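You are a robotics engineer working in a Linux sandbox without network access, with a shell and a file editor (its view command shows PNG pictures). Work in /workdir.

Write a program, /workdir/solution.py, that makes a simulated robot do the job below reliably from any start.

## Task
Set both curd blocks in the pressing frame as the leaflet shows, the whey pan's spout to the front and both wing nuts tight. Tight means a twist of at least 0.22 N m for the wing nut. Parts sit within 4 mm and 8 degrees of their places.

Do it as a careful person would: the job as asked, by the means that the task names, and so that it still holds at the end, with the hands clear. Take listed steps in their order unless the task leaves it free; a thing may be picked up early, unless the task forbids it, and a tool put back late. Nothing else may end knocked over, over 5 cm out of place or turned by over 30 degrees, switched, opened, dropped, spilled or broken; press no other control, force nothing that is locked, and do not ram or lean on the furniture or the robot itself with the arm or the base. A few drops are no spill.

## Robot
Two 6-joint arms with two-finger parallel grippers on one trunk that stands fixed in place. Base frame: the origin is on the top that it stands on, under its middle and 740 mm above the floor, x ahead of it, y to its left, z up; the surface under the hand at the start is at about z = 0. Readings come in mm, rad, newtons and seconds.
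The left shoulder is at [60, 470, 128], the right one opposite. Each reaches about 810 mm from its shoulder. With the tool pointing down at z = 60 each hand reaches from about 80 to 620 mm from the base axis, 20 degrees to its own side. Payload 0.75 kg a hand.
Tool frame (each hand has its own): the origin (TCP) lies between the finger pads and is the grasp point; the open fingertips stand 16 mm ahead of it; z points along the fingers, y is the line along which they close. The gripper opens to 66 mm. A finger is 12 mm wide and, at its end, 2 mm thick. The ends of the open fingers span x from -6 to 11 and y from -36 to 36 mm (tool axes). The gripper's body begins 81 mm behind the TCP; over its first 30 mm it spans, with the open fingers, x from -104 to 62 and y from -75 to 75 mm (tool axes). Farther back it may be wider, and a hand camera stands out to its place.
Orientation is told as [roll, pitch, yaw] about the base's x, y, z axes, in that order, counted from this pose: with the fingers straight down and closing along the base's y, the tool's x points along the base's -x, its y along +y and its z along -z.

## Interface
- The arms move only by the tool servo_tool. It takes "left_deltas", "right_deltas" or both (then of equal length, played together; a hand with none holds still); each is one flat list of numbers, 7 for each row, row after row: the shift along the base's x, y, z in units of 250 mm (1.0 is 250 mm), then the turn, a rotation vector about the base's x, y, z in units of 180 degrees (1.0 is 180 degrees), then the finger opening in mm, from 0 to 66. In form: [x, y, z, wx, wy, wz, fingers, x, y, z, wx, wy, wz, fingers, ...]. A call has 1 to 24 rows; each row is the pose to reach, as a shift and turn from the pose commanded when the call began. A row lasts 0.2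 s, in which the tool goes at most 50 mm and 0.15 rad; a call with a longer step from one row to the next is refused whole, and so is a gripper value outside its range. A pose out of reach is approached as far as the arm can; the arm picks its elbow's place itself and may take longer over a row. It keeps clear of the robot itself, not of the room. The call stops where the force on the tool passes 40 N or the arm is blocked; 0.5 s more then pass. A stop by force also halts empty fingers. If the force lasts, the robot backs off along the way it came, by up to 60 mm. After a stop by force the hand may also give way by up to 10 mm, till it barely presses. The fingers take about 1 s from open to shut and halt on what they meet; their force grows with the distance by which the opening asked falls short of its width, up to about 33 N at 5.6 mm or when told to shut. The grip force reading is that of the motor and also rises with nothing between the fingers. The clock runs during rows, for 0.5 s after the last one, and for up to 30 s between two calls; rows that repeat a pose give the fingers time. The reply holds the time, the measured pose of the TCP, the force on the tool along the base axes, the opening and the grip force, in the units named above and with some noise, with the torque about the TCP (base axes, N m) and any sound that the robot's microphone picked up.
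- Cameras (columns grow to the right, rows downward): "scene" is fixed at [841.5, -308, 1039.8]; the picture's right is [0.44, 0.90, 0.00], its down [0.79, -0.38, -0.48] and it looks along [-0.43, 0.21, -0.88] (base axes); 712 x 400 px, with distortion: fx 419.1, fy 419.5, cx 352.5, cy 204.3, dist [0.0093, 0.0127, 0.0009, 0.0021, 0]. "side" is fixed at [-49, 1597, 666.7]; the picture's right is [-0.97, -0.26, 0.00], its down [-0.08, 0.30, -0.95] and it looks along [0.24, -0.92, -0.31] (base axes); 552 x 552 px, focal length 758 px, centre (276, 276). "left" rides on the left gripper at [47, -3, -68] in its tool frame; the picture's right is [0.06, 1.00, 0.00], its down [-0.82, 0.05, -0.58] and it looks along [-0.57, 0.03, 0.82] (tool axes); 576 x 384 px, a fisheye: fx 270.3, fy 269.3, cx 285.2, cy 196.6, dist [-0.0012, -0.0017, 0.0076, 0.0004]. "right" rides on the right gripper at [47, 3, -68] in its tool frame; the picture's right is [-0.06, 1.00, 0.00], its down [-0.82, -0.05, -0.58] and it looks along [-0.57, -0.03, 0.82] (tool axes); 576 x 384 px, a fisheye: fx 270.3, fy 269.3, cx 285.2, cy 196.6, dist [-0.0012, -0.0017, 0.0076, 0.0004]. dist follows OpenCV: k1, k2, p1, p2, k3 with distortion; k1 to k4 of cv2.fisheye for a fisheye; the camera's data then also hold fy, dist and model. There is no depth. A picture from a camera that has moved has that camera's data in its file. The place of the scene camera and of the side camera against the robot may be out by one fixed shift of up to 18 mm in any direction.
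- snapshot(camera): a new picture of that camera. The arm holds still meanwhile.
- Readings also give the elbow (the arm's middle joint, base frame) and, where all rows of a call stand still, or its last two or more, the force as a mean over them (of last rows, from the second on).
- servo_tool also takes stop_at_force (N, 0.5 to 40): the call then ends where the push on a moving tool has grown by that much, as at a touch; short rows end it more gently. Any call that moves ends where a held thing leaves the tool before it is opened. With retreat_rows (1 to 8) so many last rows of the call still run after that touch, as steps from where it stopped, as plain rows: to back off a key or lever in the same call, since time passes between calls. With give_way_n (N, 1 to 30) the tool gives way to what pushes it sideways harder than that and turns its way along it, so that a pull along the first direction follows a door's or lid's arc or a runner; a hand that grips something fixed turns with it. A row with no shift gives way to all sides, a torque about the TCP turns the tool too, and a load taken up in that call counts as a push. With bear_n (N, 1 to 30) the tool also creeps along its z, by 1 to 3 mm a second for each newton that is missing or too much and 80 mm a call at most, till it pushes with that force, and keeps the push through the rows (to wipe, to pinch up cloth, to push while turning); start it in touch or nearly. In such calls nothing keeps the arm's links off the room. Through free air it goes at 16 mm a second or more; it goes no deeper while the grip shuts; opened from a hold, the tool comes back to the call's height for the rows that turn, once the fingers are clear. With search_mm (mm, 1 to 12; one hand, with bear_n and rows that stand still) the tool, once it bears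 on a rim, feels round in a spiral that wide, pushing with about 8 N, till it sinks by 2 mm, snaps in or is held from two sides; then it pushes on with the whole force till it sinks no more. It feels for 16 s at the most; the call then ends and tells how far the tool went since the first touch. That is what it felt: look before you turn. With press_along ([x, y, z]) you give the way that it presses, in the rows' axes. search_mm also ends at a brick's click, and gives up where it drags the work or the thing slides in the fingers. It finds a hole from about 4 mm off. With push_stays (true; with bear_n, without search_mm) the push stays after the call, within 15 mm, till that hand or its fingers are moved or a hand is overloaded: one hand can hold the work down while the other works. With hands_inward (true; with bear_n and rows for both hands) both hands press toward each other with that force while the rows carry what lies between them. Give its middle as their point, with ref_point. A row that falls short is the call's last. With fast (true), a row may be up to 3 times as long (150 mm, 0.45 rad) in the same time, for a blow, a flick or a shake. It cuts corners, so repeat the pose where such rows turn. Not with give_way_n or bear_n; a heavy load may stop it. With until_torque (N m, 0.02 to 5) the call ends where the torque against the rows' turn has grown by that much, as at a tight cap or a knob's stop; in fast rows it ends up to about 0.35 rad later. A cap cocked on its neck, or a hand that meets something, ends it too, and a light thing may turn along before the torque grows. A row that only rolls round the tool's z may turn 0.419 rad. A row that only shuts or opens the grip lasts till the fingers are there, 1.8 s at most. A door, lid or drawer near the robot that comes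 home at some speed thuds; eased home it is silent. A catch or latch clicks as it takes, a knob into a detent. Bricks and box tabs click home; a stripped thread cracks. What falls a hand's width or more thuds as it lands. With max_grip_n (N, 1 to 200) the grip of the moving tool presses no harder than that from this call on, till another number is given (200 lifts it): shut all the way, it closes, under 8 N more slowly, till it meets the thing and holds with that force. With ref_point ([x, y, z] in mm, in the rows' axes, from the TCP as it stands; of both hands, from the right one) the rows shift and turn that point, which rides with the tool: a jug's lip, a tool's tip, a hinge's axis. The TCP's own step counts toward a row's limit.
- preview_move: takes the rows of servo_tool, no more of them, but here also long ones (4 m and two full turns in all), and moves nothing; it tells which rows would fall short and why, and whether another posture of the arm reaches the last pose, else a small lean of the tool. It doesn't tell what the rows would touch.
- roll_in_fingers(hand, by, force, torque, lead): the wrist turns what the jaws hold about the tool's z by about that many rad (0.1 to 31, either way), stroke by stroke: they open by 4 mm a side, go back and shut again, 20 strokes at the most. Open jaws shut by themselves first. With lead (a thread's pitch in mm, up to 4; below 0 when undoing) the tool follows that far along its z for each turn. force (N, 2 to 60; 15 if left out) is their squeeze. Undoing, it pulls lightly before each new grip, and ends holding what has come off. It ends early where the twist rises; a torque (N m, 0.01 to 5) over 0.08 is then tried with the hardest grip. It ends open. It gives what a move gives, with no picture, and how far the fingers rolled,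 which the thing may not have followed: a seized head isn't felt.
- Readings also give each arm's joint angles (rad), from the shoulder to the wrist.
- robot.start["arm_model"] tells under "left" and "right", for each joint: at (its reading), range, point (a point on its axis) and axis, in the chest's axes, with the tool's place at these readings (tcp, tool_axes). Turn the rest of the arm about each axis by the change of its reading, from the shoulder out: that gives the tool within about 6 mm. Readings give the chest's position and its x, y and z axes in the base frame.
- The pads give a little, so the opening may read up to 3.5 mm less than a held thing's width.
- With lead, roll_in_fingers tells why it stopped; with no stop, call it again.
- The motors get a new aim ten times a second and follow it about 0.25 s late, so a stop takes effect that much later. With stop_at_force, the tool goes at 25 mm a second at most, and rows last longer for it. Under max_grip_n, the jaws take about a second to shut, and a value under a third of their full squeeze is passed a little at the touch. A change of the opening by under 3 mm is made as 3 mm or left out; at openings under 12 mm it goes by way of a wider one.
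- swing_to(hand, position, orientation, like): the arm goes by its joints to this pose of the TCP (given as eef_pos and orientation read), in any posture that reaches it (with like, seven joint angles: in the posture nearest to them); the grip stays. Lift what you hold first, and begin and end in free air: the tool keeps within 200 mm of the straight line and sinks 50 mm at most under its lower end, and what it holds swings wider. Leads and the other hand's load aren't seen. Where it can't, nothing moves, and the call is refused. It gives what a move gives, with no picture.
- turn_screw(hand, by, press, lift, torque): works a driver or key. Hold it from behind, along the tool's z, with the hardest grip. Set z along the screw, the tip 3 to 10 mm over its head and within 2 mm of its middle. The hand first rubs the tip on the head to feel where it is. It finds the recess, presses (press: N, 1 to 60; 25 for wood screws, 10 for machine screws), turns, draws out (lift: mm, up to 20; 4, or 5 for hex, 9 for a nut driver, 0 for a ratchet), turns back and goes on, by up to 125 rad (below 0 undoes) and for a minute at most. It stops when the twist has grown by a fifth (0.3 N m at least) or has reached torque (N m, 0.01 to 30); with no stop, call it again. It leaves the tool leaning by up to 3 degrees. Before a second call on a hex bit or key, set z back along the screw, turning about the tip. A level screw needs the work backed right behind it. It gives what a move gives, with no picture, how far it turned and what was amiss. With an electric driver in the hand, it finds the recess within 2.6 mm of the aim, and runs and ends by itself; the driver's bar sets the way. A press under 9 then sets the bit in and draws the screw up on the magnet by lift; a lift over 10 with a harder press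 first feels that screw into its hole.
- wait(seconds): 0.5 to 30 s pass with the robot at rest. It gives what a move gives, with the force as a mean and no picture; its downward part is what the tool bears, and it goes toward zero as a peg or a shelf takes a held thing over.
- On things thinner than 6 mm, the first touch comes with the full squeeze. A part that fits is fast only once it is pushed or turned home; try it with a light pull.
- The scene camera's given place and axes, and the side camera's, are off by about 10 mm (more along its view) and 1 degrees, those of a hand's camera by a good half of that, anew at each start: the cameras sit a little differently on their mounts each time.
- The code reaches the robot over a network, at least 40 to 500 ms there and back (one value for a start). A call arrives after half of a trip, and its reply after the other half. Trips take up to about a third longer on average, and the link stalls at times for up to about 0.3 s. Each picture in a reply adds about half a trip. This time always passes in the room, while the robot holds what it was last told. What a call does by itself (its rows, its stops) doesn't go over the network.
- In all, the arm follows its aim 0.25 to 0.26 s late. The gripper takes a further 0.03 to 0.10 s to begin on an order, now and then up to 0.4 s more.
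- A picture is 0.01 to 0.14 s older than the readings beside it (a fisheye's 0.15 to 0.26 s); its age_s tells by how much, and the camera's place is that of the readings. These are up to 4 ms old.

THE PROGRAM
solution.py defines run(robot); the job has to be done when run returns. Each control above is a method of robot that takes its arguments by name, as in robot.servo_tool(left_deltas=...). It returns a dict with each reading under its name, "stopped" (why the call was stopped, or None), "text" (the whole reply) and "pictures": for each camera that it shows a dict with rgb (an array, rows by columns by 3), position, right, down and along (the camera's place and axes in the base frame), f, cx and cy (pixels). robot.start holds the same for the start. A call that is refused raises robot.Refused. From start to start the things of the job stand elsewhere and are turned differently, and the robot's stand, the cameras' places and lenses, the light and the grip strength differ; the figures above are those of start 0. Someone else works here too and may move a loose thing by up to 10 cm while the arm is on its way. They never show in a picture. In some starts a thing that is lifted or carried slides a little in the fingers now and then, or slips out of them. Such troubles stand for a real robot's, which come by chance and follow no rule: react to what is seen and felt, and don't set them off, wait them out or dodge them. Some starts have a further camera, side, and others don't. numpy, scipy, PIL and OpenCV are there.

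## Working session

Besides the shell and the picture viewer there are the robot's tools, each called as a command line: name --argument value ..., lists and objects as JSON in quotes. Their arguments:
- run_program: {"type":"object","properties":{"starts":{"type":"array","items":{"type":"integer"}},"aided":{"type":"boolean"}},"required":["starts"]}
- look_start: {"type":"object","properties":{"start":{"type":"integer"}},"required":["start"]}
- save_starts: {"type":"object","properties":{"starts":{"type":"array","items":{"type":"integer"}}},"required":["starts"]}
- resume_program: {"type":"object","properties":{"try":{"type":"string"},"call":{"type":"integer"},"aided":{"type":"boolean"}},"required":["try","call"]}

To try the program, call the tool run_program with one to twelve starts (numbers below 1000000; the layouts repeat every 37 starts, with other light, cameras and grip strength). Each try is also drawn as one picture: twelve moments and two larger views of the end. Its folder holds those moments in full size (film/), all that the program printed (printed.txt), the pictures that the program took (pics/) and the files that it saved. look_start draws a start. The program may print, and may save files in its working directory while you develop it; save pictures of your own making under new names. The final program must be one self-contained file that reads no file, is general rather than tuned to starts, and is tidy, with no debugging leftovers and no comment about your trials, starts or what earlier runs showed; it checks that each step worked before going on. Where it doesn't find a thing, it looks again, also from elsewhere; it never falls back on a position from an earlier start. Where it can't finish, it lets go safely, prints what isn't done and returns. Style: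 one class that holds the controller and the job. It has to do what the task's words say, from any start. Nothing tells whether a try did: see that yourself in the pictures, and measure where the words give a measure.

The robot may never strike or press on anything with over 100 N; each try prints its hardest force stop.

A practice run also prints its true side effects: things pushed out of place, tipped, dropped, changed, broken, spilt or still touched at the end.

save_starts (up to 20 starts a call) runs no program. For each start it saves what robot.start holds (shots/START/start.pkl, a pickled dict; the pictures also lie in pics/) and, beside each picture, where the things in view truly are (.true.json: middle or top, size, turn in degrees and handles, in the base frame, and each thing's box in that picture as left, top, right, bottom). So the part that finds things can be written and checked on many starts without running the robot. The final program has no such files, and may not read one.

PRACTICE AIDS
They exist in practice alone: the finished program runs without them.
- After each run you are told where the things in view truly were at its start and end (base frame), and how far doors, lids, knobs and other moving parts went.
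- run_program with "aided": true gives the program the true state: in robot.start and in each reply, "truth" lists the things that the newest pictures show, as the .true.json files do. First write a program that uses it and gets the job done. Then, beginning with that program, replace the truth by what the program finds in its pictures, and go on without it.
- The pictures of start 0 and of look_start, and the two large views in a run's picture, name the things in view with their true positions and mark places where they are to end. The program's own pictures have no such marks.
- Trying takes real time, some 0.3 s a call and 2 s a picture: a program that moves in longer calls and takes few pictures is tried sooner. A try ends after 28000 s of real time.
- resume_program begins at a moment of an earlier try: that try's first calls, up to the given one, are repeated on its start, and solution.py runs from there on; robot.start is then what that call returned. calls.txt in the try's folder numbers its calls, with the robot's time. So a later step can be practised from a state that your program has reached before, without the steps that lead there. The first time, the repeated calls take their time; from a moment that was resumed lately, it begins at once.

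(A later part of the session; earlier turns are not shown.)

```bash
cd /workdir; cat src/2_models.py src/3_sight.py
```

```text
# ---------------------------------------------------------------- the things on the table

SIDES = (-1, 1)
STUD_Y, SHOULDER_Z, BAR_TOP, STUD_TOP = 108.0, 136.5, 154.5, 167.0
RING_Y = 48.0
WING = ((9, 2.5), (18.5, 7), (25, 17.7), (23, 24.5), (15, 25), (8, 13))

# Each part has its origin under its middle, with y along its length. Its outline repeats after
# a turn by period, which is 0 for round parts.
SHAPES = {
    'frame': shape(
        [box((-60, 60), (-135, 135), (0, 20), WOOD, 2)]
        + [tube(radius, zs, SHINY, at=(0, side * STUD_Y)) for side in SIDES
           for radius, zs in ((8, (20, SHOULDER_Z)), (4.9, (SHOULDER_Z, STUD_TOP - 1.5)),
                              (4.2, (STUD_TOP - 1.5, STUD_TOP)))]
        + [tube(3, (20, 29), SHINY, at=(a * x, b * y))
           for x, y in ((46, 60), (24, 94)) for a in SIDES for b in SIDES],
        count=1, period=np.pi),
    'leaflet': shape(
        [box((-93, 96), (-210, 210), (0, 3), WHITE),
         hull([(x, side * 210, z) for side in SIDES
               for x, z in ((-96, 2), (-93, 0), (93, 265), (96, 263))], WHITE),
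         hull([(x, side * 130, z) for side in SIDES
               for x, z in ((-90, 0), (85, 245), (85, 0))], OTHER)],
        distinct=70, count=1, period=2 * np.pi),
    'pan': shape(
        [box((-39, 39), (-87, 87), (0, 4), STEEL), box((39, 41), (-89, 89), (0, 18), STEEL),
         box((-75, -39), (-9, 9), (0, 2), STEEL)]
        + [box(xs, (side * y0, side * y1), (0, top), STEEL) for side in SIDES
           for xs, y0, y1, top in (((-39, 39), 87, 89, 18), ((-41, -39), 9, 89, 18),
                                   ((-75, -41), 9, 11, 11))],
        count=1, period=2 * np.pi),
    'bar': shape(
        [box((-18, 18), (-128, 128), (0, 18), WOOD, 1)]
        + [tube(6, (-0.05, 18.05), OTHER, at=(0, side * STUD_Y)) for side in SIDES],
        count=1, period=np.pi),
    'guide': shape(
        [tube(37, (0, 9), BLUE, 31, (0, side * RING_Y)) for side in SIDES]
        + [box((-12, 12), (-16, 16), (0, 9), BLUE), box((-15, 15), (-5.3, 5.3), (9, 30), BLUE)],
        count=1, period=np.pi),
    'mould': shape([tube(29.5, (0, 66), WHITE, 27), tube(27, (0, 4), WHITE)], count=2, period=0),
    'curd': shape(chamfered(24.5, (0, 46), CREAM, 2), count=2, period=0),
    'follower': shape([tube(25, (0, 12), BLUE)] + chamfered(9.5, (9, 36), BLUE, 1),
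                      count=2, period=0),
    'spring': shape([tube(14, (4, 37.5), RED, 11)], ragged=2.0, count=2, period=0),
    'pad': shape([tube(17, (8, 18), BLACK), tube(10, (0, 8), BLACK)], count=2, period=0),
    'nut': shape(
        [tube(radius, (0, top), BRASS, 5.5) for radius, top in ((9, 13.5), (10, 6.8), (11.1, 1.5))]
        + [hull([(x, side * y, z) for x in (-2.4, 2.4) for y, z in WING], BRASS) for side in SIDES],
        count=2, period=np.pi),
}
TABLE_TOP = ((-40, -650), (780, 650))

# How each part is handled. A grip is a point of the part, the direction along which the fingers
# close, counted from its y, and its width there. Rims are the heights over its place at which the
# part may catch on its way down, with so much play to the side. It is let go at the height drop.
ACROSS = np.pi / 2
HANDLING = {kind: Record(grips=grips, force=force, sag=sag, rims=rims, drop=drop, play=play)
            for kind, grips, force, sag, rims, drop, play in (
    ('pan', [((40, 0, 11), side * ACROSS, 2) for side in SIDES], 200, 0.010, [9], 0, 2),
    ('guide', [((0, 0, 19), 0, 10.6), ((0, 0, 19), ACROSS, 30)], 20, 0.001, [14], 0, 2),
    ('mould', [((0, 0, 50), 0, 59)], 12, 0.001, [9], 0, 1.5),
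    ('curd', [((0, 0, 42), 0, 49)], 4, 0.003, [62], 31, 2.5),
    ('follower', [((0, 0, 29), 0, 19)], 15, 0.001, [16], 1.5, 2),
    ('spring', [((0, 0, 28), 0, 28)], 12, 0.001, [24], 2, 1.5),
    ('pad', [((0, 0, 13), 0, 34)], 12, 0.001, [8], 1, 1),
    ('bar', [((0, 0, 10), ACROSS, 36)], 200, 0.004, [30.5, 19], 1, 1),
    ('nut', [((0, 0, 10), ACROSS + side * np.pi / 8, 18.6) for side in SIDES]
     + [((0, 17, 17), side * ACROSS, 4.8) for side in SIDES], 25, 0.001, [3], -1.2, 1.3))}
SKINS = {kind: skin(SHAPES[kind].solids, 8) for kind in HANDLING}
SOLES = {kind: points[points[:, 2] < points[:, 2].min() + 2] * (1, 1, 0)
         for kind, points in SKINS.items()}

# For parts that can topple: the angles about their y at which they then rest, and the height
# and the width at which they are gripped along their y to be stood up again.
TOPPLING = {kind: Record(rests=np.radians(rests), height=height, width=width)
            for kind, rests, height, width in (
    ('mould', [90], 33, 59), ('curd', [90], 23, 49), ('follower', [123], 6, 50),
    ('spring', [90], 20, 28), ('pad', [49, 90, 180], 13, 34), ('nut', [100], 19, 49))}


def on_table(spots):
    return np.all((spots > TABLE_TOP[0]) & (spots < TABLE_TOP[1]), -1)


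def squeezed_curd(opening):
    """A curd block as it looks between fingers that are so far apart."""
    angles = np.arange(32) * np.pi / 16
    oval = np.c_[np.cos(angles), np.sin(angles) * min((opening + 1) / 49, 1)]
    rims = [np.c_[radius * oval, np.full(32, z)]
            for radius, z in ((22.5, 0), (24.5, 2), (24.5, 44), (22.5, 46))]
    return shape([hull(np.vstack(rims), CREAM)], period=0)


def resting(kind, angle):
    """The pose of a part that lies on the table at this angle, its middle over the origin."""
    frame = turn(Y_AXIS, angle) @ shift(*-SHAPES[kind].middle)
    return shift(z=-carry(frame, SHAPES[kind].points)[:, 2].min()) @ frame


def raised(angle):
    """The angle at which a toppled part is put down next: upright, or a quarter turn nearer."""
    return angle - np.sign(angle) * ACROSS if abs(angle) > 1.66 else 0.0


def toppled(frame):
    return lean(frame) > 0.4


# ---------------------------------------------------------------- the robot

SHOULDERS = {'left': (60, 470, 128), 'right': (60, -470, 128)}
JOINT_SIGNS = {'left': (-1, 1, 1, -1, 1, -1), 'right': (1, 1, 1, 1, 1, 1)}
LINKS = ((0, 0, 0), (0, 0, 0), (59.55, 0, 300), (0, 0, 300), (0, 0, 0), (0, 0, 0))
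JOINT_AXES = (Z_AXIS, Y_AXIS, Y_AXIS, Z_AXIS, Y_AXIS, Z_AXIS)
WRIST_TO_TOOL = 199.8
JOINT_RANGE = np.array([(-2.6, 2.6), (-1.7, 1.2), (0.42, 3.0), (-1.3, 1.3), (0.35, 2.16),
                        (-3.0, 3.0)])
DOWNWARD = turn(Y_AXIS, np.pi)
FULL_OPENING = 66.0
FIXTURES = shape([tube(40, (0, 80), OTHER, at=(20, 0)), tube(22, (80, 900), OTHER, at=(20, 0))]
                 + [tube(radius, (0, top), OTHER, at=SHOULDERS[side][:2]) for side in SHOULDERS
                    for radius, top in ((100, 12), (65, 170))])

# The fingers, with y counted outward from the gripping face, and the rest of the hand.
FINGER_SECTIONS = ((16, -1, 9.2, 0, 1.5), (-30, -16.6, 18.2, 4, 20.7), (-50, -25, 26, 5, 30))
FINGERS = {side: shape(
    [hull([(x, side * y, z) for z, x0, x1, y0, y1 in FINGER_SECTIONS
           for x in (x0, x1) for y in (y0, y1)], OTHER),
     box((-26, 28), (side * 1, side * 32), (-76, -44), OTHER, 4)]) for side in SIDES}
FINGER_EDGES = (((-0.8, -0.2, 15.6), (9.2, 0, 16), 1, 8),
                ((-0.8, -0.2, 15.6), (-16.6, 3.96, -30), -1, 24),
                ((9.2, 0.28, 16), (15.5, 14.6, -16.2), 1, 18))
PALM = shape([box(*spans, OTHER) for spans in (
    ((-112, -55), (-27, 27), (-145, -98)), ((-55, -30), (-20, 20), (-142, -120)),
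    ((-30, 30), (-20, 20), (-145, -75)), ((-24, 24), (-77, 77), (-103, -74)),
    ((30, 70), (-14, 14), (-102, -70)), ((-36, 36), (-36, 36), (-236, -145)))])
FINGER_SKINS = {side: skin(FINGERS[side].solids, 7) for side in SIDES}
PALM_SKIN = skin(PALM.solids, 14)
LIMB = shape([box((-28, 28), (-32, 32), (-300, 0), OTHER)])
FOREARM_SKIN = skin(LIMB.solids, 28)
PAD_MIDDLE = np.array([3.5, 0, 10])
LONGEST_REACH = 596.0

# A joint turns only once its motor's aim leads it by its sag, plus or minus its friction. These
# are the first guesses of both, the doubt about them, and the scatter from move to move.
LEADS = np.array([(0, 3), (-19, 16), (-6, 7), (0, 1.7), (0, 3.8), (0, 2)]) * 1e-3
LEAD_DOUBT = np.array([(0.5, 1.2), (7, 5), (3, 2), (0.5, 0.7), (1.5, 1.5), (0.5, 0.7)]) * 1e-3
LEAD_SCATTER = np.array([2, 3, 4, 2.5, 4, 3]) * 1e-3


def ways_to_hold(kind):
    """Poses of the tool in the part's axes, leaning about the line along which it closes."""
    grips, own = [], obstacles([(SHAPES[kind], np.eye(4))])
    for number, (point, angle, width) in enumerate(HANDLING[kind].grips):
        opening = min(width + 15, FULL_OPENING)
        hand = np.vstack([PALM_SKIN] + [FINGER_SKINS[s] + (0, s * opening / 2, 0) for s in SIDES])
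        for tilt in np.radians(np.arange(-48, 49, 8)):
            tool = (shift(*point) @ turn(Z_AXIS, angle) @ turn(Y_AXIS, tilt) @ DOWNWARD
                    @ shift(*-PAD_MIDDLE))
            for rise in range(5):
                if clearance(carry(shift(z=rise) @ tool, hand), own, 2) > 0.9:
                    grips.append(Record(tool=shift(z=rise) @ tool, width=width, opening=opening,
                                        axial=not (tilt or point[1]), give=5 * (kind == 'curd'),
                                        cost=0.6 * abs(tilt) + 1.2 * tilt ** 2 + 0.1 * number))
                    break
    return sorted(grips, key=lambda grip: grip.cost)


def ways_to_right(kind):
    """Poses of the tool in the axes of a toppled part, from all round its y."""
    width, point = TOPPLING[kind].width, shift(z=TOPPLING[kind].height)
    return [Record(tool=point @ turn(Y_AXIS, tilt) @ DOWNWARD @ shift(*-PAD_MIDDLE - back * Z_AXIS),
                   width=width, opening=min(width + 15, FULL_OPENING), cost=0.1 * back,
                   give=5 * (kind == 'curd'))
            for back in (0, 2, 5) for tilt in np.radians(np.arange(-180, 180, 9))]


GRIPS = {kind: ways_to_hold(kind) for kind in HANDLING}
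RIGHTING_GRIPS = {kind: ways_to_right(kind) for kind in TOPPLING}


def chain(side, joints):
    """The frame of each link, and last that of the tool."""
    frames = [pose(SHOULDERS[side])]
    for link, axis, angle in zip(LINKS, JOINT_AXES, joints):
        frames.append(frames[-1] @ pose(link) @ turn(axis, angle))
    return frames[1:] + [frames[-1] @ shift(z=WRIST_TO_TOOL)]


def joint_twists(frames):
    """What a turn of each joint does to the tool, as columns (motion at the origin, turn)."""
    axes = np.array([frame[:3, :3] @ axis for frame, axis in zip(frames, JOINT_AXES)])
    return np.c_[np.cross([frame[:3, 3] for frame in frames[:6]], axes), axes].T


def solve_joints(side, tool):
    """The joint angles for a pose of the tool, with the arm stretched if it is out of reach."""
    wrist = tool[:3, 3] - WRIST_TO_TOOL * tool[:3, 2] - SHOULDERS[side]
    upper, fore = np.hypot(LINKS[2][0], LINKS[2][2]), LINKS[3][2]
    kink, waist = np.arctan2(LINKS[2][0], LINKS[2][2]), np.arctan2(wrist[1], wrist[0])
    bend = np.arccos(np.clip((wrist @ wrist - upper ** 2 - fore ** 2) / (2 * upper * fore), -1, 1))
    pitch = (np.arctan2(np.hypot(wrist[0], wrist[1]), wrist[2])
             - np.arctan2(fore * np.sin(bend), upper + fore * np.cos(bend)))
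    rest = (turn(Z_AXIS, waist) @ turn(Y_AXIS, pitch + bend)).T @ tool
    return np.array([waist, pitch - kink, bend + kink, np.arctan2(rest[1, 2], rest[0, 2]),
                     lean(rest), np.arctan2(rest[2, 1], -rest[2, 0])])


def joint_loads(side, joints):
    """For each joint the factors on its sag and on its friction in this posture."""
    reach = np.linalg.norm(chain(side, joints)[4][:2, 3] - SHOULDERS[side][:2])
    factors = np.ones((6, 2))
    factors[1] = (reach - 60) / 340, (reach + 120) / 520
    return factors


def reachable(side, frame, grip=np.eye(4)):
    """The frame, leaning outward if the arm cannot otherwise have its tool at this grip on it."""
    for _ in range(6):
        tool = frame @ grip
        wrist = tool[:3, 3] - WRIST_TO_TOOL * tool[:3, 2] - SHOULDERS[side]
        angle = max((np.linalg.norm(wrist) - LONGEST_REACH) / WRIST_TO_TOOL,
                    solve_joints(side, tool)[4] - 2.08)
        if angle < 0.001:
            break
        frame = nudged(frame, np.r_[0, 0, 0, unit(np.cross(tool[:3, 2], wrist)) * min(angle, 0.3)])
    return frame


def nearest_posture(side, frame, grip=np.eye(4)):
    joints = solve_joints(side, reachable(side, frame, grip) @ grip)
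    return np.clip(joints, JOINT_RANGE[:, 0] + 0.05, JOINT_RANGE[:, 1] - 0.05)


def within_range(joints, margin=0.0):
    return bool(np.all((joints > JOINT_RANGE[:, 0] + margin)
                       & (joints < JOINT_RANGE[:, 1] - margin)))


# ---------------------------------------------------------------- pictures

# Material and weight, then mean and spread of log brightness, log red/green and log blue/green,
# all counted from the colour of the table.
COLOURS = (
    (TABLE, .65, (-.1, 0, 0), (.2, .026, .03)),
    (TABLE, .25, (.12, .03, .03), (.15, .028, .03)),
    (TABLE, .1, (-.6, -.02, -.03), (.3, .035, .045)),
    (WOOD, .2, (-.6, .33, -.35), (.28, .04, .07)),
    (WOOD, .45, (.14, .29, -.2), (.2, .035, .05)),
    (WOOD, .35, (.3, .23, -.13), (.15, .055, .045)),
    (STEEL, .25, (-.6, .09, .08), (.35, .035, .04)),
    (STEEL, .75, (.08, .1, .115), (.22, .025, .027)),
    (BLUE, .6, (-.38, -.39, .62), (.3, .09, .07)),
    (BLUE, .4, (-.07, -.23, .5), (.22, .09, .08)),
    (WHITE, .2, (-.35, .11, .08), (.3, .028, .035)),
    (WHITE, .8, (.3, .11, .1), (.19, .028, .035)),
    (CREAM, .45, (.2, .14, -.04), (.25, .028, .04)),
    (CREAM, .55, (.56, .11, .11), (.14, .03, .065)),
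    (RED, .7, (-.6, .97, .04), (.25, .12, .06)),
    (RED, .3, (-.45, .7, .06), (.2, .17, .06)),
    (BLACK, .4, (-1.1, .11, .12), (.35, .045, .05)),
    (BLACK, .6, (-.4, .12, .14), (.24, .026, .028)),
    (BRASS, .5, (-.97, .28, -.99), (.33, .07, .22)),
    (BRASS, .5, (-.24, .23, -.53), (.3, .065, .2)),
    (SHINY, 1, (-.35, .1, .05), (.55, .07, .1)),
)
ANY_COLOUR = 3.0
IMAGE_CIRCLE = 281
CELL = 4


def project(lens, points):
    """The fisheye's pixels for points in the camera's axes."""
    radial = np.hypot(points[..., 0], points[..., 1]) + 1e-9
    angle = np.arctan2(radial, points[..., 2])
    square = np.minimum(angle ** 2, 2.0)
    scale = angle * (1 + square * np.polyval(lens['dist'][3::-1], square)) / radial
    return points[..., :2] * scale[..., None] * (lens['f'], lens['fy']) + (lens['cx'], lens['cy'])


def pixel_rays(lens, pixels):
    focal = np.array([lens['f'], lens['fy']])
    plane = (pixels - (lens['cx'], lens['cy'])) / focal
    for _ in range(3):
        angle = np.linalg.norm(plane, axis=-1, keepdims=True) + 1e-9
        rays = np.concatenate([plane * np.sin(angle) / angle, np.cos(angle)], -1)
        plane = plane + (pixels - project(lens, rays)) / focal
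    return rays


def camera_frame(picture):
    left, _, right = np.linalg.svd(np.array([picture[k] for k in ('right', 'down', 'along')]).T)
    return pose(picture['position'], left @ right)


def colour_features(rgb):
    logs = np.log(cv2.GaussianBlur(rgb.astype(np.float32), (0, 0), 0.7) + 4)
    return np.dstack([logs.mean(2), logs[..., 0] - logs[..., 1], logs[..., 2] - logs[..., 1]])
< truncated lines 300-645 >
... - camera)
                            for o in outlines])
        columns = [np.concatenate([getattr(outline, name) for outline in outlines])
                   for name in ('pixels', 'normals', 'inner', 'outer')]
        pick = np.nonzero((columns[2] != SHINY) & (columns[3] != SHINY))[0]
        if len(pick) < 10:
            return None
        pick = pick[::len(pick) // 140 + 1]
        pixels, normals, inner, outer = (column[pick] for column in columns)
        slopes = slopes[pick].reshape(-1, len(self.state))
        variances, modes = np.linalg.eigh(slopes @ doubt @ slopes.T)
        peaks = np.linalg.norm(modes.reshape(len(pixels), 2, -1), axis=1).max(0)
        widths = np.sqrt(np.maximum(variances, 0)) * peaks
        top = np.argsort(-widths)[:3]
        if widths[top[0]] < 2.5:
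            return None
        steps = np.maximum(widths[top] * 0.28, 3.5)
        counts = np.rint(2.8 * widths[top] / steps)
        grid = np.array(list(itertools.product(*(np.arange(-n, n + 1) for n in counts)))) * steps
        grid = grid[np.linalg.norm(grid / (widths[top] + 0.1), axis=1) < 3.5]
        moved = (grid @ (modes[:, top] / peaks[top]).T).reshape(len(grid), -1, 2) + pixels
        score = 0
        for side in SIDES:
            where = moved + side * normals * (2.5 if side < 0 else 0.5 * steps[0] + 1)
            score = score + side * contrast(shot, outer, inner, where) / 4
        if outlines[0].item is not shot.arm:
            score = score * in_view(shot, moved)
        score = score.mean(1)
        best = np.argmax(score * (1 - 0.01 * ((grid / (widths[top] + 0.1)) ** 2).sum(1)))
        rows = (modes[:, top] * peaks[top]).T @ slopes
        gain = doubt @ rows.T / (widths[top] ** 2 + (0.5 * steps) ** 2)
        self.state = self.state + gain @ grid[best] * (1 + (0.5 * steps / widths[top]).min() ** 2)
        return doubt - gain @ rows @ doubt, score[best]

    def solve(self, shot, outlines, prior, tolerance):
        """One step of the Kalman update from matched edges; gives the doubt that is left."""
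        camera = self.influence(shot.arm.camera)
        information, pull = np.zeros_like(self.doubt), np.zeros_like(self.state)
        for outline in outlines:
            pixels, slopes, distances = self.linearise(shot, outline)
            miss = ((pixels - outline.found) * outline.normals).sum(1)
            across = (slopes * outline.normals[..., None]).sum(1)
            noise = np.hypot(0.6, 0.25 * shot.lens['f'] / distances)
            if outline.item is not shot.arm:
                noise = np.hypot(noise, outline.item.shape.ragged * across[:, 2])
            trust = np.clip((outline.score - 0.15) / 0.35, 0, 1)
            weight = trust / noise ** 2 / (1 + (miss / (noise * tolerance)) ** 2) ** 1.5
            weight[outline.inner == SHINY] *= 0.4
            sure = (outline.inner != SHINY) & (outline.outer != SHINY)
            outline.count = sure.sum()
            outline.support = trust[sure & (np.abs(miss) < 2.2 * noise)].sum() / max(sure.sum(), 1)
            # A whole outline may be shifted or swollen a little by light and blur.
            rows = np.c_[across, outline.normals, noise]
            square, slope = rows.T @ (rows * weight[:, None]), rows.T @ (weight * miss)
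            shared = square[:6, 6:] @ np.linalg.inv(square[6:, 6:] + np.diag((12., 12., 4.)))
            square, slope = square[:6, :6] - shared @ square[6:, :6], slope[:6] - shared @ slope[6:]
            motion = self.influence(outline.item) - camera
            information += motion.T @ square @ motion
            pull += motion.T @ (square @ motion @ (self.state - prior) - slope)
        doubt = np.linalg.solve(np.eye(len(prior)) + self.doubt @ information, self.doubt)
        self.state = prior + doubt @ pull
        return (doubt + doubt.T) / 2

    def fit(self, shot, items, least=0.4):
        """Fits the items to the picture, and keeps what those with enough support tell.
        Gives their outlines, each with its support."""
        prior, doubt = self.state.copy(), self.doubt
        outlines = self.outlines(shot, items)
        for _ in range(5):
            swept = self.sweep(shot, outlines, doubt) if outlines else None
            if swept is None:
                break
            doubt, outlines = swept[0], self.outlines(shot, items)
        for reach in (6, 3, 2):
            if reach < 6:
                outlines = self.outlines(shot, items)
            for outline in outlines:
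                match_edges(shot, outline, reach)
            for tolerance in (reach * 0.8, reach * 0.6):
                self.solve(shot, outlines, prior, tolerance)
        self.solve(shot, outlines, prior, 1.2)
        self.doubt = self.solve(shot, [o for o in outlines if o.support >= least], prior, 1.2)
        return outlines

    def sway(self, thing):
        """The ways in which a thing may have moved, one a column: by 1 mm, or tipping by as much.
        A thing that is held tips most easily about the fingers' pads."""
        frame = self.local_pose(thing)
        axes, pivot = frame[:3, :3].T * 0.025, carry(frame, thing.shape.middle)
        if thing.parent is not None and thing.parent.kind == 'arm':
            across = np.cross(Y_AXIS, frame[:3, 2])
            axes, pivot = [0.02 * Y_AXIS, 0.008 * across, 0.015 * frame[:3, 2]], PAD_MIDDLE
        spins = [np.r_[np.cross(axis, frame[:3, 3] - pivot), axis]
                 for axis in axes[:3 if thing.shape.period else 2]]
        return np.c_[np.eye(6)[:, :3], np.transpose(spins)]

    def fit_best(self, shot, cases, judge, enough):
        """Fits all things for each case, a handicap and a function that prepares the estimate,
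        until judge() finds a fit good enough. Keeps the best."""
        best, before = None, (self.state, self.doubt, [thing.base for thing in self.things])

        def restore(state, doubt, bases):
            self.state, self.doubt = state.copy(), doubt.copy()
            for thing, base in zip(self.things, bases):
                thing.base = base

        for handicap, prepare in cases:
            restore(*before)
            prepare()
            parts = [thing for thing in self.known() if thing is not self.leaflet]
            shot.seen = {id(outline.item): outline for outline in self.fit(shot, parts)}
            score = judge() - handicap
            if best is None or score > best[0]:
                best = score, shot.seen, self.state, self.doubt, [t.base for t in self.things]
            if score > enough:
                break
        shot.seen = best[1]
        restore(*best[2:])

    def look(self, arm, watched=None, elsewhere=None):
        """Takes a picture and updates the estimate; shot.seen tells how well each thing fits.
        A watched thing may have been jolted, or, if the fit is much better, lie at the pose
        elsewhere. Otherwise, where nothing fits, the arm may be other than believed."""
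        shot = self.take_picture(arm)
        for thing in self.known():
            if thing.kind in HANDLING:
                self.drift(thing, 0.1, 0.001)

        def jolt():
            if elsewhere is not None:
                self.admit(watched, elsewhere, watched.parent, np.zeros(6))
            self.loosen(watched, 4 * self.sway(watched))

        def unsettle():
            self.doubt[arm.offset, arm.offset] += np.diag(JOINT_ERROR / 2) ** 2

        def agreement():
            supports = [o.support for o in shot.seen.values() if o.count > 12 and o.item.trust > 0]
            return np.mean(supports) if len(supports) > 1 else 1.0

        if watched:
            cases = [(0, tuple), (0.15 if elsewhere is None else 0.3, jolt)]
            self.fit_best(shot, cases, lambda: self.support(shot, watched, 0.45), 0.92)
        else:
            self.fit_best(shot, [(0, tuple), (0.25, unsettle)], agreement, 0.5)
        for outline in shot.seen.values():
            thing = outline.item
            if thing.parent is None and outline.count > 12:
                if outline.support > 0.75:
                    thing.trust = min(thing.trust + 1, 3)
                elif outline.support < 0.5 and outline.share > 0.4:
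                    thing.trust = max(thing.trust - (2 if outline.share > 0.8 else 1), 0)
        if self.pan.parent is None and self.support(shot, self.pan) > 0.45:
            self.check_spout(shot)
        return shot

    def check_spout(self, shot):
        """Counts votes on which side of the pan shows its spout, and turns its model to suit."""
        pan, camera = self.pan, self.pose_of(shot.arm.camera)
        marks = np.array([(side * x, y, 2) for side in SIDES for x in (58, 64, 70) for y in (-4, 4)])
        points = carry(self.pose_of(pan), marks)
        pixels = project(shot.lens, carry(inverse(camera), points))
        clear = cast(camera[:3, 3], unit(points - camera[:3, 3]), self.bodies(shot.arm, pan))[1] < 0
        votes = -np.sign(marks[:, 0]) * contrast(shot, STEEL, TABLE, pixels)
        pan.votes += votes[clear & in_view(shot, pixels)].sum()
        if pan.votes < -3:
            pan.base, pan.votes = pan.base @ turn(Z_AXIS, np.pi), -pan.votes

    def shows_curd(self, shot, seat):
        """Whether a curd's top shows at this pose in a mould, brighter than the wall behind it."""
        view = inverse(self.pose_of(shot.arm.camera)) @ seat
        x, y, _ = -inverse(view)[:3, 3]
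        angles = np.arctan2(y, x) + np.linspace(-1, 1, 9)
        way = np.c_[np.cos(angles), np.sin(angles), 0 * angles]
        pixels = project(shot.lens, carry(view, np.array([10 * way + (0, 0, 46),
                                                          27 * way + (0, 0, 52)])))
        column, row = pixels[:, in_view(shot, pixels).all(0)].T.astype(int)
        light = np.log(shot.image[row, column].sum(2) + 1)
        return len(light) > 2 and np.median(light[:, 0] - light[:, 1]) > 0.1

    def calibrate_fingers(self, shot):
        """Finds where the camera sits on the hand from where the fingers show."""
        outlines = self.fit(shot, [shot.arm], 0.5)
        self.mask_fingers(shot)
        return outlines[0].support >= 0.5

    def blobs(self, shot, thing):
        """Patches of the thing's material that no other thing explains, as points on the table."""
        form = thing.shape
        own = shot.likely[form.solids[0].material]
        rivals = shot.likely[[TABLE, OTHER]].sum(0) + 0.15 * shot.likely[WOOD:SHINY].sum(0)
        chance = own / (own + rivals)
        chance = cv2.resize(chance, shot.open.shape[::-1], interpolation=cv2.INTER_AREA)
        free, spots, depth = self.free_cells(shot, form.solids[0].middle[2], thing)
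        free &= (chance > 0.4) & (depth < 560 + form.size)
        count, labels = cv2.connectedComponents(free.astype(np.uint8))
        areas = np.bincount(labels.ravel(), ((depth * CELL / shot.lens['f']) ** 2).ravel())
        return [spots[labels == label] for label in np.argsort(-areas)
                if label and 0.15 < areas[label] / form.size ** 2 < 14][:6]

    @staticmethod
    def guesses(thing, spots, rest):
        """Poses in which the thing could lie on a patch, toppled by the angle rest."""
        form, centred = thing.shape, shift(*-thing.shape.middle[:2])
        if rest:
            yaws, centred = np.arange(12 if rest < 3 else 1) * np.pi / 6, resting(thing.kind, rest)
        elif thing.kind == 'leaflet':
            foot = spots[:, 0] < np.percentile(spots[:, 0], 3) + 40
            yaws, spots = [-0.2, 0, 0.2], spots[foot] + (76, 0)
        elif form.size < 50 or not form.period:
            yaws = np.arange(0, form.period or 0.1, np.pi / 6)
        else:
            axis = np.linalg.eigh(np.cov(spots.T))[1][:, 0]
            yaws = np.arctan2(axis[1], axis[0]) + np.arange(0, form.period, np.pi / 2)
        return [shift(*spots.mean(0)) @ turn(Z_AXIS, yaw) @ centred for yaw in yaws]

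    @staticmethod
    def ambiguous(thing):
        """Whether a wrong pose may fit the thing nearly as well as the right one: it may have
        toppled, or most of its outline runs along its length."""
        return thing.fallen or thing.kind == 'bar'

    def try_patch(self, shot, thing, spots):
        """Takes the thing to lie on the patch if its outline fits there better than before."""
        state, doubt, before = self.state.copy(), self.doubt.copy(), (thing.base, thing.parent)
        width, starts = max(0.25 * thing.shape.size, 0.5 * spots.std(0).max()), []

        def suppose(guess):
            self.state, self.doubt = state.copy(), doubt.copy()
            self.admit(thing, guess, None, (0, 0, 0.1, 0.002, 0.002, 0))
            self.drift(thing, width, 0.15)

        for rest in [0, *(TOPPLING[thing.kind].rests if thing.fallen else ())]:
            ranking = []
            for guess in self.guesses(thing, spots, rest):
                suppose(guess)
                outlines = self.outlines(shot, [thing])
                swept = self.sweep(shot, outlines, self.doubt) if outlines else None
                if swept is not None and swept[1] > 0.2:
                    ranking.append((swept[1], self.pose_of(thing)))
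            starts += [guess for _, guess in sorted(ranking, key=lambda entry: -entry[0])[:3]]
        best, (share, count, least) = None, PROOF.get(thing.kind, (0.7, 12, 0.72))
        least = max(least, self.support(shot, thing) + (0.04 if self.ambiguous(thing) else 0.15))
        for guess in starts:
            suppose(guess)
            for outline in self.fit(shot, [thing]):
                if (outline.share > share and outline.count > count and outline.support > least
                        and on_table(self.pose_of(thing)[:2, 3])):
                    best, least = (outline, self.state, self.doubt, guess), outline.support
        if best is None:
            self.state, self.doubt, (thing.base, thing.parent) = state, doubt, before
            return False
        shot.seen[id(thing)], self.state, self.doubt, thing.base = best
        thing.trust, thing.votes = 2 if thing is self.leaflet else 1, 0
        return True

    @staticmethod
    def support(shot, thing, unseen=0.0):
        """What share of the thing's outline the picture bears out."""
        return shot.seen[id(thing)].support if id(thing) in shot.seen else unseen

    def discover(self, shot):
        """Seeks in the picture the things whose places are not known or not confirmed."""
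        tried = set()
        for thing in sorted(self.things, key=lambda thing: thing.trust):
            doubted = thing.trust < 2 and self.support(shot, thing) < 0.7
            if self.ambiguous(thing) and thing.parent is None and id(thing) in shot.seen:
                doubted = self.support(shot, thing) < 0.95
            if doubted and (thing.kind, thing.fallen) not in tried:
                patches = self.blobs(shot, thing)
                if not any(self.try_patch(shot, thing, spots) for spots in patches):
                    tried.add((thing.kind, thing.fallen))
```

```bash
cd /workdir; cat src/4_motion.py src/5_plan.py
```

```text
    # ------------------------------------------------------------ motion

    def command(self, arm, aims, opening, **options):
        """Sends poses of the tool, one a row, and keeps track of what the motors are aimed at.
        Gives the reason if the move was stopped."""
        arm.fingers = opening
        for first in range(0, len(aims), 24):
            rows = [np.r_[difference(aim, arm.aim) / ROW_UNITS, opening]
                    for aim in aims[first:first + 24]]
            reply = self.robot.servo_tool(
                **{arm.side + '_deltas': np.concatenate(rows).tolist()}, **options)
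            self.take_readings(reply)
            arm.aim = aims[first + len(rows) - 1]
            if 'now the measured' in reply['text']:
                arm.aim = arm.reading
            stopped = reply['stopped'] or 'out of reach' in reply['text'] and 'out of reach'
            arm.adrift = arm.adrift or bool(stopped)
            if arm.load and opening == 0 and (arm.opening < arm.least_width
                                              or 'left the tool' in reply['text']):
                raise Slipped
            if stopped:
                return stopped
        return None

    def relax(self, arm):
        """Aims the motors where their joints rest without pulling against their friction.
        After a stop their aim is not known, and only a move to a given pose settles it."""
        joints = solve_joints(arm.side, arm.reading)
        joints += (joint_loads(arm.side, joints) * arm.leads)[:, 0]
        joints = np.clip(joints, *JOINT_RANGE.T)
        aim = chain(arm.side, joints)[6]
        if not arm.adrift:
            self.command(arm, [aim], arm.fingers)
            return
        angles = Rotation.from_matrix((aim @ DOWNWARD)[:3, :3]).as_euler('xyz')
        try:
            self.take_readings(self.robot.swing_to(
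                hand=arm.side, position=aim[:3, 3].tolist(), orientation=angles.tolist(),
                like=np.insert(joints * JOINT_SIGNS[arm.side], 2, 0).tolist()))
            arm.aim, arm.adrift = aim, False
        except self.robot.Refused:
            pass

    def follow(self, arm, postures, hold=1, touching=False, **options):
        """Plays true postures, one a row, with each motor's aim leading by its joint's friction."""
        if arm.adrift:
            self.relax(arm)
        targets = [posture - self.joint_errors(arm) for posture in postures]
        targets = [solve_joints(arm.side, arm.reading)] + targets + targets[-1:] * hold
        lead, aims = solve_joints(arm.side, arm.aim) - targets[0], [arm.aim]
        for before, after in zip(targets, targets[1:]):
            sag, friction = (joint_loads(arm.side, after) * arm.leads).T
            lead = np.clip(lead + 20 * (after - before), sag - friction, sag + friction)
            for target in [before] * (len(aims) == 1) + [after]:
                aims += steps_between(aims[-1], chain(arm.side, target + lead)[6], 48, 0.145)
        stopped = self.command(arm, aims[1:], arm.fingers, **options)
        if not stopped and not touching:
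            way = (lead - sag) / friction
            self.learn_leads(arm, np.where(np.abs(way) > 0.9, np.sign(way), 0))
        return stopped

    @staticmethod
    def learn_leads(arm, ways):
        """Corrects the sag and friction of the joints that were last turning, by their ways."""
        reached = solve_joints(arm.side, arm.reading)
        leads, factors = solve_joints(arm.side, arm.aim) - reached, joint_loads(arm.side, reached)
        for joint in np.nonzero(ways)[0]:
            row = factors[joint] * (1, ways[joint])
            doubt = arm.lead_doubt[joint] + np.diag(0.1 * LEAD_DOUBT[joint]) ** 2
            spread = row @ doubt @ row + LEAD_SCATTER[joint] ** 2
            bound = 3 * np.sqrt(spread)
            surprise = np.clip(leads[joint] - row @ arm.leads[joint], -bound, bound)
            arm.leads[joint] += doubt @ row * surprise / spread
            arm.leads[joint, 1] = max(arm.leads[joint, 1], 0.3 * LEADS[joint, 1])
            arm.lead_doubt[joint] = doubt - np.outer(doubt @ row, doubt @ row) / spread

    @staticmethod
    def paced(side, postures, pace):
        """Postures a row apart along a path, starting and ending gently; pace is in mm a row."""
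        postures = np.vstack([np.linspace(a, b, int(np.abs(b - a).max() / 0.1) + 1, False)
                              for a, b in zip(postures, postures[1:])] + [postures[-1]])
        tools = [chain(side, posture)[-1] for posture in postures]
        steps = np.array([difference(b, a) for a, b in zip(tools, tools[1:])])
        rows = np.maximum(np.linalg.norm(steps[:, :3], axis=1) / pace,
                          np.linalg.norm(steps[:, 3:], axis=1) / 0.11)
        rows = np.r_[0, np.cumsum(rows + 1e-6)]
        count = int(rows[-1]) + (3 if rows[-1] > 1 else 1)
        speeds = np.minimum(np.minimum(np.arange(count) + 1, count - np.arange(count)), 3)
        marks = np.cumsum(speeds) / speeds.sum() * rows[-1]
        return np.array([np.interp(marks, rows, angles) for angles in postures.T]).T

    def travel(self, arm, *legs, **options):
        """Moves along legs of (postures, pace), slowing down between them."""
        rows = [self.posture(arm)]
        for postures, pace in legs:
            if len(postures):
                rows += list(self.paced(arm.side, [rows[-1], *postures], pace))
        return self.follow(arm, rows[1:], **options) if rows[1:] else None

    def glide(self, arm, goal, pace=12, **options):
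        """Moves the tool to a pose along a straight line."""
        tools = steps_between(self.pose_of(arm), goal, 15, 0.08)
        return self.travel(arm, ([solve_joints(arm.side, tool) for tool in tools], pace), **options)

    def roll(self, arm, angle, opening, step=0.39, **options):
        """Sets the fingers, then turns the last joint alone to this angle, by step a row."""
        change = angle - solve_joints(arm.side, arm.aim)[5]
        count = int(abs(change) / step) + 1
        aims = [arm.aim @ turn(Z_AXIS, change * k / count) for k in range(count + 1)]
        size = min(int(3.1 / step), 24)
        for first in range(0, count + 1, size):
            if self.command(arm, aims[first:first + size], opening, **options):
                return True
        return False

    def set_fingers(self, arm, opening, **options):
        return self.command(arm, [arm.aim] * 2, opening, **options)

    @staticmethod
    def outlook(arm, azimuth, radius, roll, tilt=-0.2):
        """A pose of the tool over the table, with the azimuth counted toward the other arm."""
        inward = 1 if arm.side == 'right' else -1
        return (shift(*SHOULDERS[arm.side][:2]) @ turn(Z_AXIS, inward * azimuth)
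                @ shift(radius, 0, 290) @ turn(Z_AXIS, inward * roll) @ turn(Y_AXIS, -tilt)
                @ DOWNWARD)

    # ------------------------------------------------------------ planning

    @staticmethod
    def room(side, posture, opening, around, enough, load=None, floor=0.0, factor=1.0):
        """How far the arm, and the points of its load, stay from the obstacles and the floor.
        The distance from the floor counts so many times."""
        links = chain(side, posture)
        fingers = [FINGER_SKINS[s] + (0, s * opening / 2, 0) for s in SIDES]
        groups = [(carry(links[6], np.vstack(fingers + ([] if load is None else [load]))), 0),
                  (carry(links[6], PALM_SKIN), 6), (carry(links[3], FOREARM_SKIN), 20)]
        for points, allowance in groups:
            enough = min(enough, factor * (points[:, 2].min() - floor - allowance))
            enough = clearance(points, around, enough + allowance) - allowance
        return enough

    def load_points(self, arm):
        return arm.load and carry(self.local_pose(arm.load), SKINS[arm.load.kind])

    def route(self, arm, goal):
        """A free way to a posture: out of the tight spot, across above the loose things, and in.
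        Gives these three legs."""
        around, load = obstacles(self.bodies(arm, arm.load)), self.load_points(arm)
        opening = max(arm.opening, arm.fingers)

        def room(posture, enough, floor=0.0):
            return self.room(arm.side, posture, opening, around, enough, load, floor)

        def free(first, last, margin):
            part, sweep = 0.0, np.abs(last - first) @ (700, 700, 500, 250, 250, 130) + 1
            while part < 1:
                gap = room(first + (last - first) * part, margin + 50, TALLEST_PART)
                if gap < margin:
                    return False
                part += (gap - margin + 14) / sweep
            return True

        def exits(posture, margin):
            tool, need = chain(arm.side, posture)[6], min(0.7 * room(posture, 12) - 0.5, 7)
            inward = unit((SHOULDERS[arm.side] - tool[:3, 3]) * (1, 1, 0))

            def climb(steps, start, length):
                for up in range(0, 301, 15):
                    steps = steps + [nearest_posture(arm.side, shift(z=up) @ start)] * (up > 0)
                    if up and room(steps[-1], 8) < need:
                        return
                    if room(steps[-1], margin, TALLEST_PART) >= margin:
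                        yield length + up, steps
                    for way in (inward, -X_AXIS) if not length and up in (15, 60) else ():
                        row = [nearest_posture(arm.side, shift(*way * step + Z_AXIS * up) @ tool)
                               for step in range(20, 121, 20)]
                        if all(room(step, 8) >= max(need, 6) for step in row):
                            aside = climb(steps + row, chain(arm.side, row[-1])[6], up + 150)
                            yield from itertools.islice(aside, 0, 9, 4)

            return climb([posture], tool, 0)

        for margin in (22, 12):
            ends = [sorted(exits(end, margin), key=lambda way: way[0])
                    for end in (self.posture(arm), goal)]
            pairs = sorted(itertools.product(*(ways[:1] + ways[2::2] for ways in ends)),
                           key=lambda pair: pair[0][0] + pair[1][0])
            for (_, out), (_, back) in pairs:
                if free(out[-1], back[-1], margin):
                    return out[1:], back[-1:], back[-2::-1]
        return None

    def strain(self, arm, tool):
        """How awkward a pose of the tool is for the arm; infinite if it cannot be had."""
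        joints = solve_joints(arm.side, tool) - self.joint_errors(arm)
        if not within_range(joints, 0.08):
            return np.inf
        return (2 * max(0.95 - joints[2], 0) + 3 * max(0.7 - joints[2], 0)
                + 2 * max(0.7 - joints[4], 0) + 0.3 * abs(joints[3]) + 0.04 * joints[5] ** 2)

    def stance(self, arm, thing, frame, grip, heights, around, limit):
        """The best turn of the thing, among those that look alike, for the hand to work at these
        heights over its pose. Gives its cost and that turn, or None if it exceeds the limit."""
        options = []
        step = np.pi if toppled(frame) else thing.shape.period or np.pi / 12
        for angle in np.arange(0, 2 * np.pi - 0.01, step):
            tool = frame @ turn(Z_AXIS, angle) @ grip.tool
            options.append((self.strain(arm, shift(z=heights[-1]) @ tool), angle, tool))
        best = limit, None
        for cost, angle, tool in sorted(options, key=lambda option: option[0]):
            if cost >= best[0]:
                break
            gap = 14
            for height in heights:
                posture = solve_joints(arm.side, shift(z=height) @ tool)
                gap = self.room(arm.side, posture, grip.opening, around, gap, factor=4)
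                if gap < 1.5 or cost + 0.012 * (14 - gap) ** 2 >= best[0]:
                    break
            else:
                best = cost + 0.012 * (14 - gap) ** 2, angle
        return best

    def surroundings(self, thing):
        return obstacles([(other.shape, self.pose_of(other)) for other in self.known()
                          if other is not thing] + [(FIXTURES, np.eye(4))])

    def plan_move(self, thing, source, seat, limit=5.0):
        """The cheapest arm and grip that take the thing from a pose to a seat, or None.
        Those that have failed with this thing before cost more."""
        best, around, hover = None, self.surroundings(thing), seat.rims[0] + 15
        grips = (RIGHTING_GRIPS if toppled(source) else GRIPS)[thing.kind]
        for grip, arm in itertools.product(grips, self.arms):
            base = grip.cost + min(1.2, sum(0.2 + 0.3 * (failed.grip is grip)
                                            for failed in thing.failures if failed.arm is arm))
            target = self.seat_pose(seat)
            if seat.threaded:
                target = shift(z=-hover) @ reachable(arm.side, shift(z=hover) @ target, grip.tool)
                base += LEAN_COST * lean(target) if grip.axial else np.inf
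            cost, start = self.stance(arm, thing, source, grip, (0, 15, APPROACH), around,
                                      limit - base)
            if start is not None:
                more, end = self.stance(arm, thing, target, grip, (seat.drop, hover), around,
                                        limit - base - cost)
                if end is not None:
                    limit = base + cost + more
                    best = Record(thing=thing, arm=arm, grip=grip, start=start, end=end,
                                  seat=seat, cost=limit)
        return best

    def seat_pose(self, seat):
        return self.pose_of(seat.on) @ seat.place

    def free_seats(self, thing, rest=0.0):
        """Places on the table, well apart, where the thing could be put down, its top leaning
        away from the robot by the angle rest; the roomiest and handiest first."""
        around, places, seats = self.surroundings(thing), [], []
        yaws = (-0.8, 0.8) if rest else np.arange(0, thing.shape.period or 0.1, np.pi / 4)
        for x, y, yaw in itertools.product(range(110, 480, 30), range(-330, 331, 30), yaws):
            place = shift(x, y) @ turn(Z_AXIS, yaw) @ resting(thing.kind, rest)
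            gap = clearance(carry(place, SKINS[thing.kind]), around, 55)
            if gap > 22:
                places.append((0.01 * np.hypot(x - 210, 0.7 * y) - 0.03 * gap, place))
        for _, place in sorted(places, key=lambda entry: entry[0]):
            if all(np.linalg.norm(difference(place, seat.place) * (1, 1, 1, 0, 0, 80)) > 55
                   for seat in seats):
                seats.append(Record(on=None, place=place, rims=[0], drop=0, play=8, threaded=False))
                yield seats[-1]

    def plan_relay(self, thing, seat, limit, rest=0.0):
        """A move to a free place from which the thing can be taken on to its seat, or None."""
        best, kind = None, thing.kind
        for number, stop in enumerate(self.free_seats(thing, rest)):
            if rest:
                seat = Record(**vars(stop))
                seat.place = stop.place @ inverse(resting(kind, rest)) @ resting(kind, raised(rest))
            onward = Record(cost=0) if rest > 0 else self.plan_move(thing, stop.place, seat, limit)
            first = onward and self.plan_move(thing, self.pose_of(thing), stop, limit - onward.cost)
            if first:
                best, limit = first, first.cost + onward.cost
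            if number > (5 if best else 25):
                break
        return best

    def plan(self, things, seat):
        """The next move toward having one of the things on the seat, or None. A toppled thing
        is stood up on the table, a quarter turn at a time, or first laid top toward the robot."""
        upright = [thing for thing in things if not toppled(self.pose_of(thing))]
        plans = [self.plan_move(thing, self.pose_of(thing), seat) for thing in upright]
        best = min(filter(None, plans), key=lambda plan: plan.cost, default=None)
        if best and best.cost < RELAY_COST + 0.6:
            return best
        for thing in upright:
            relay = self.plan_relay(thing, seat, best.cost - RELAY_COST if best else 8.0)
            if relay:
                return relay
        for thing in things:
            angle = lean(self.pose_of(thing))
            if thing.kind in TOPPLING and toppled(self.pose_of(thing)):
                best = (best or self.plan_relay(thing, seat, 6.0, raised(angle))
                        or self.plan_relay(thing, seat, 8.0, -angle))
        return best

    def plan_clearing(self, things, seat):
        """A move that takes away the loose thing that crowds the things or the seat most."""
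        def gap(other, frame):
            poses = [self.pose_of(thing) for thing in things if thing is not other]
            busy = obstacles([(things[0].shape, at) for at in poses + [self.seat_pose(seat)]])
            return clearance(carry(frame, SKINS[other.kind]), busy, 100)

        near = [other for other in self.known() if other.kind in HANDLING
                and other.parent is None and gap(other, self.pose_of(other)) < 80]
        for other in sorted(near, key=lambda other: gap(other, self.pose_of(other))):
            for stop in itertools.islice(self.free_seats(other), 30):
                plan = gap(other, stop.place) > 90 and self.plan_move(
                    other, self.pose_of(other), stop)
                if plan:
                    return plan
        return None
```

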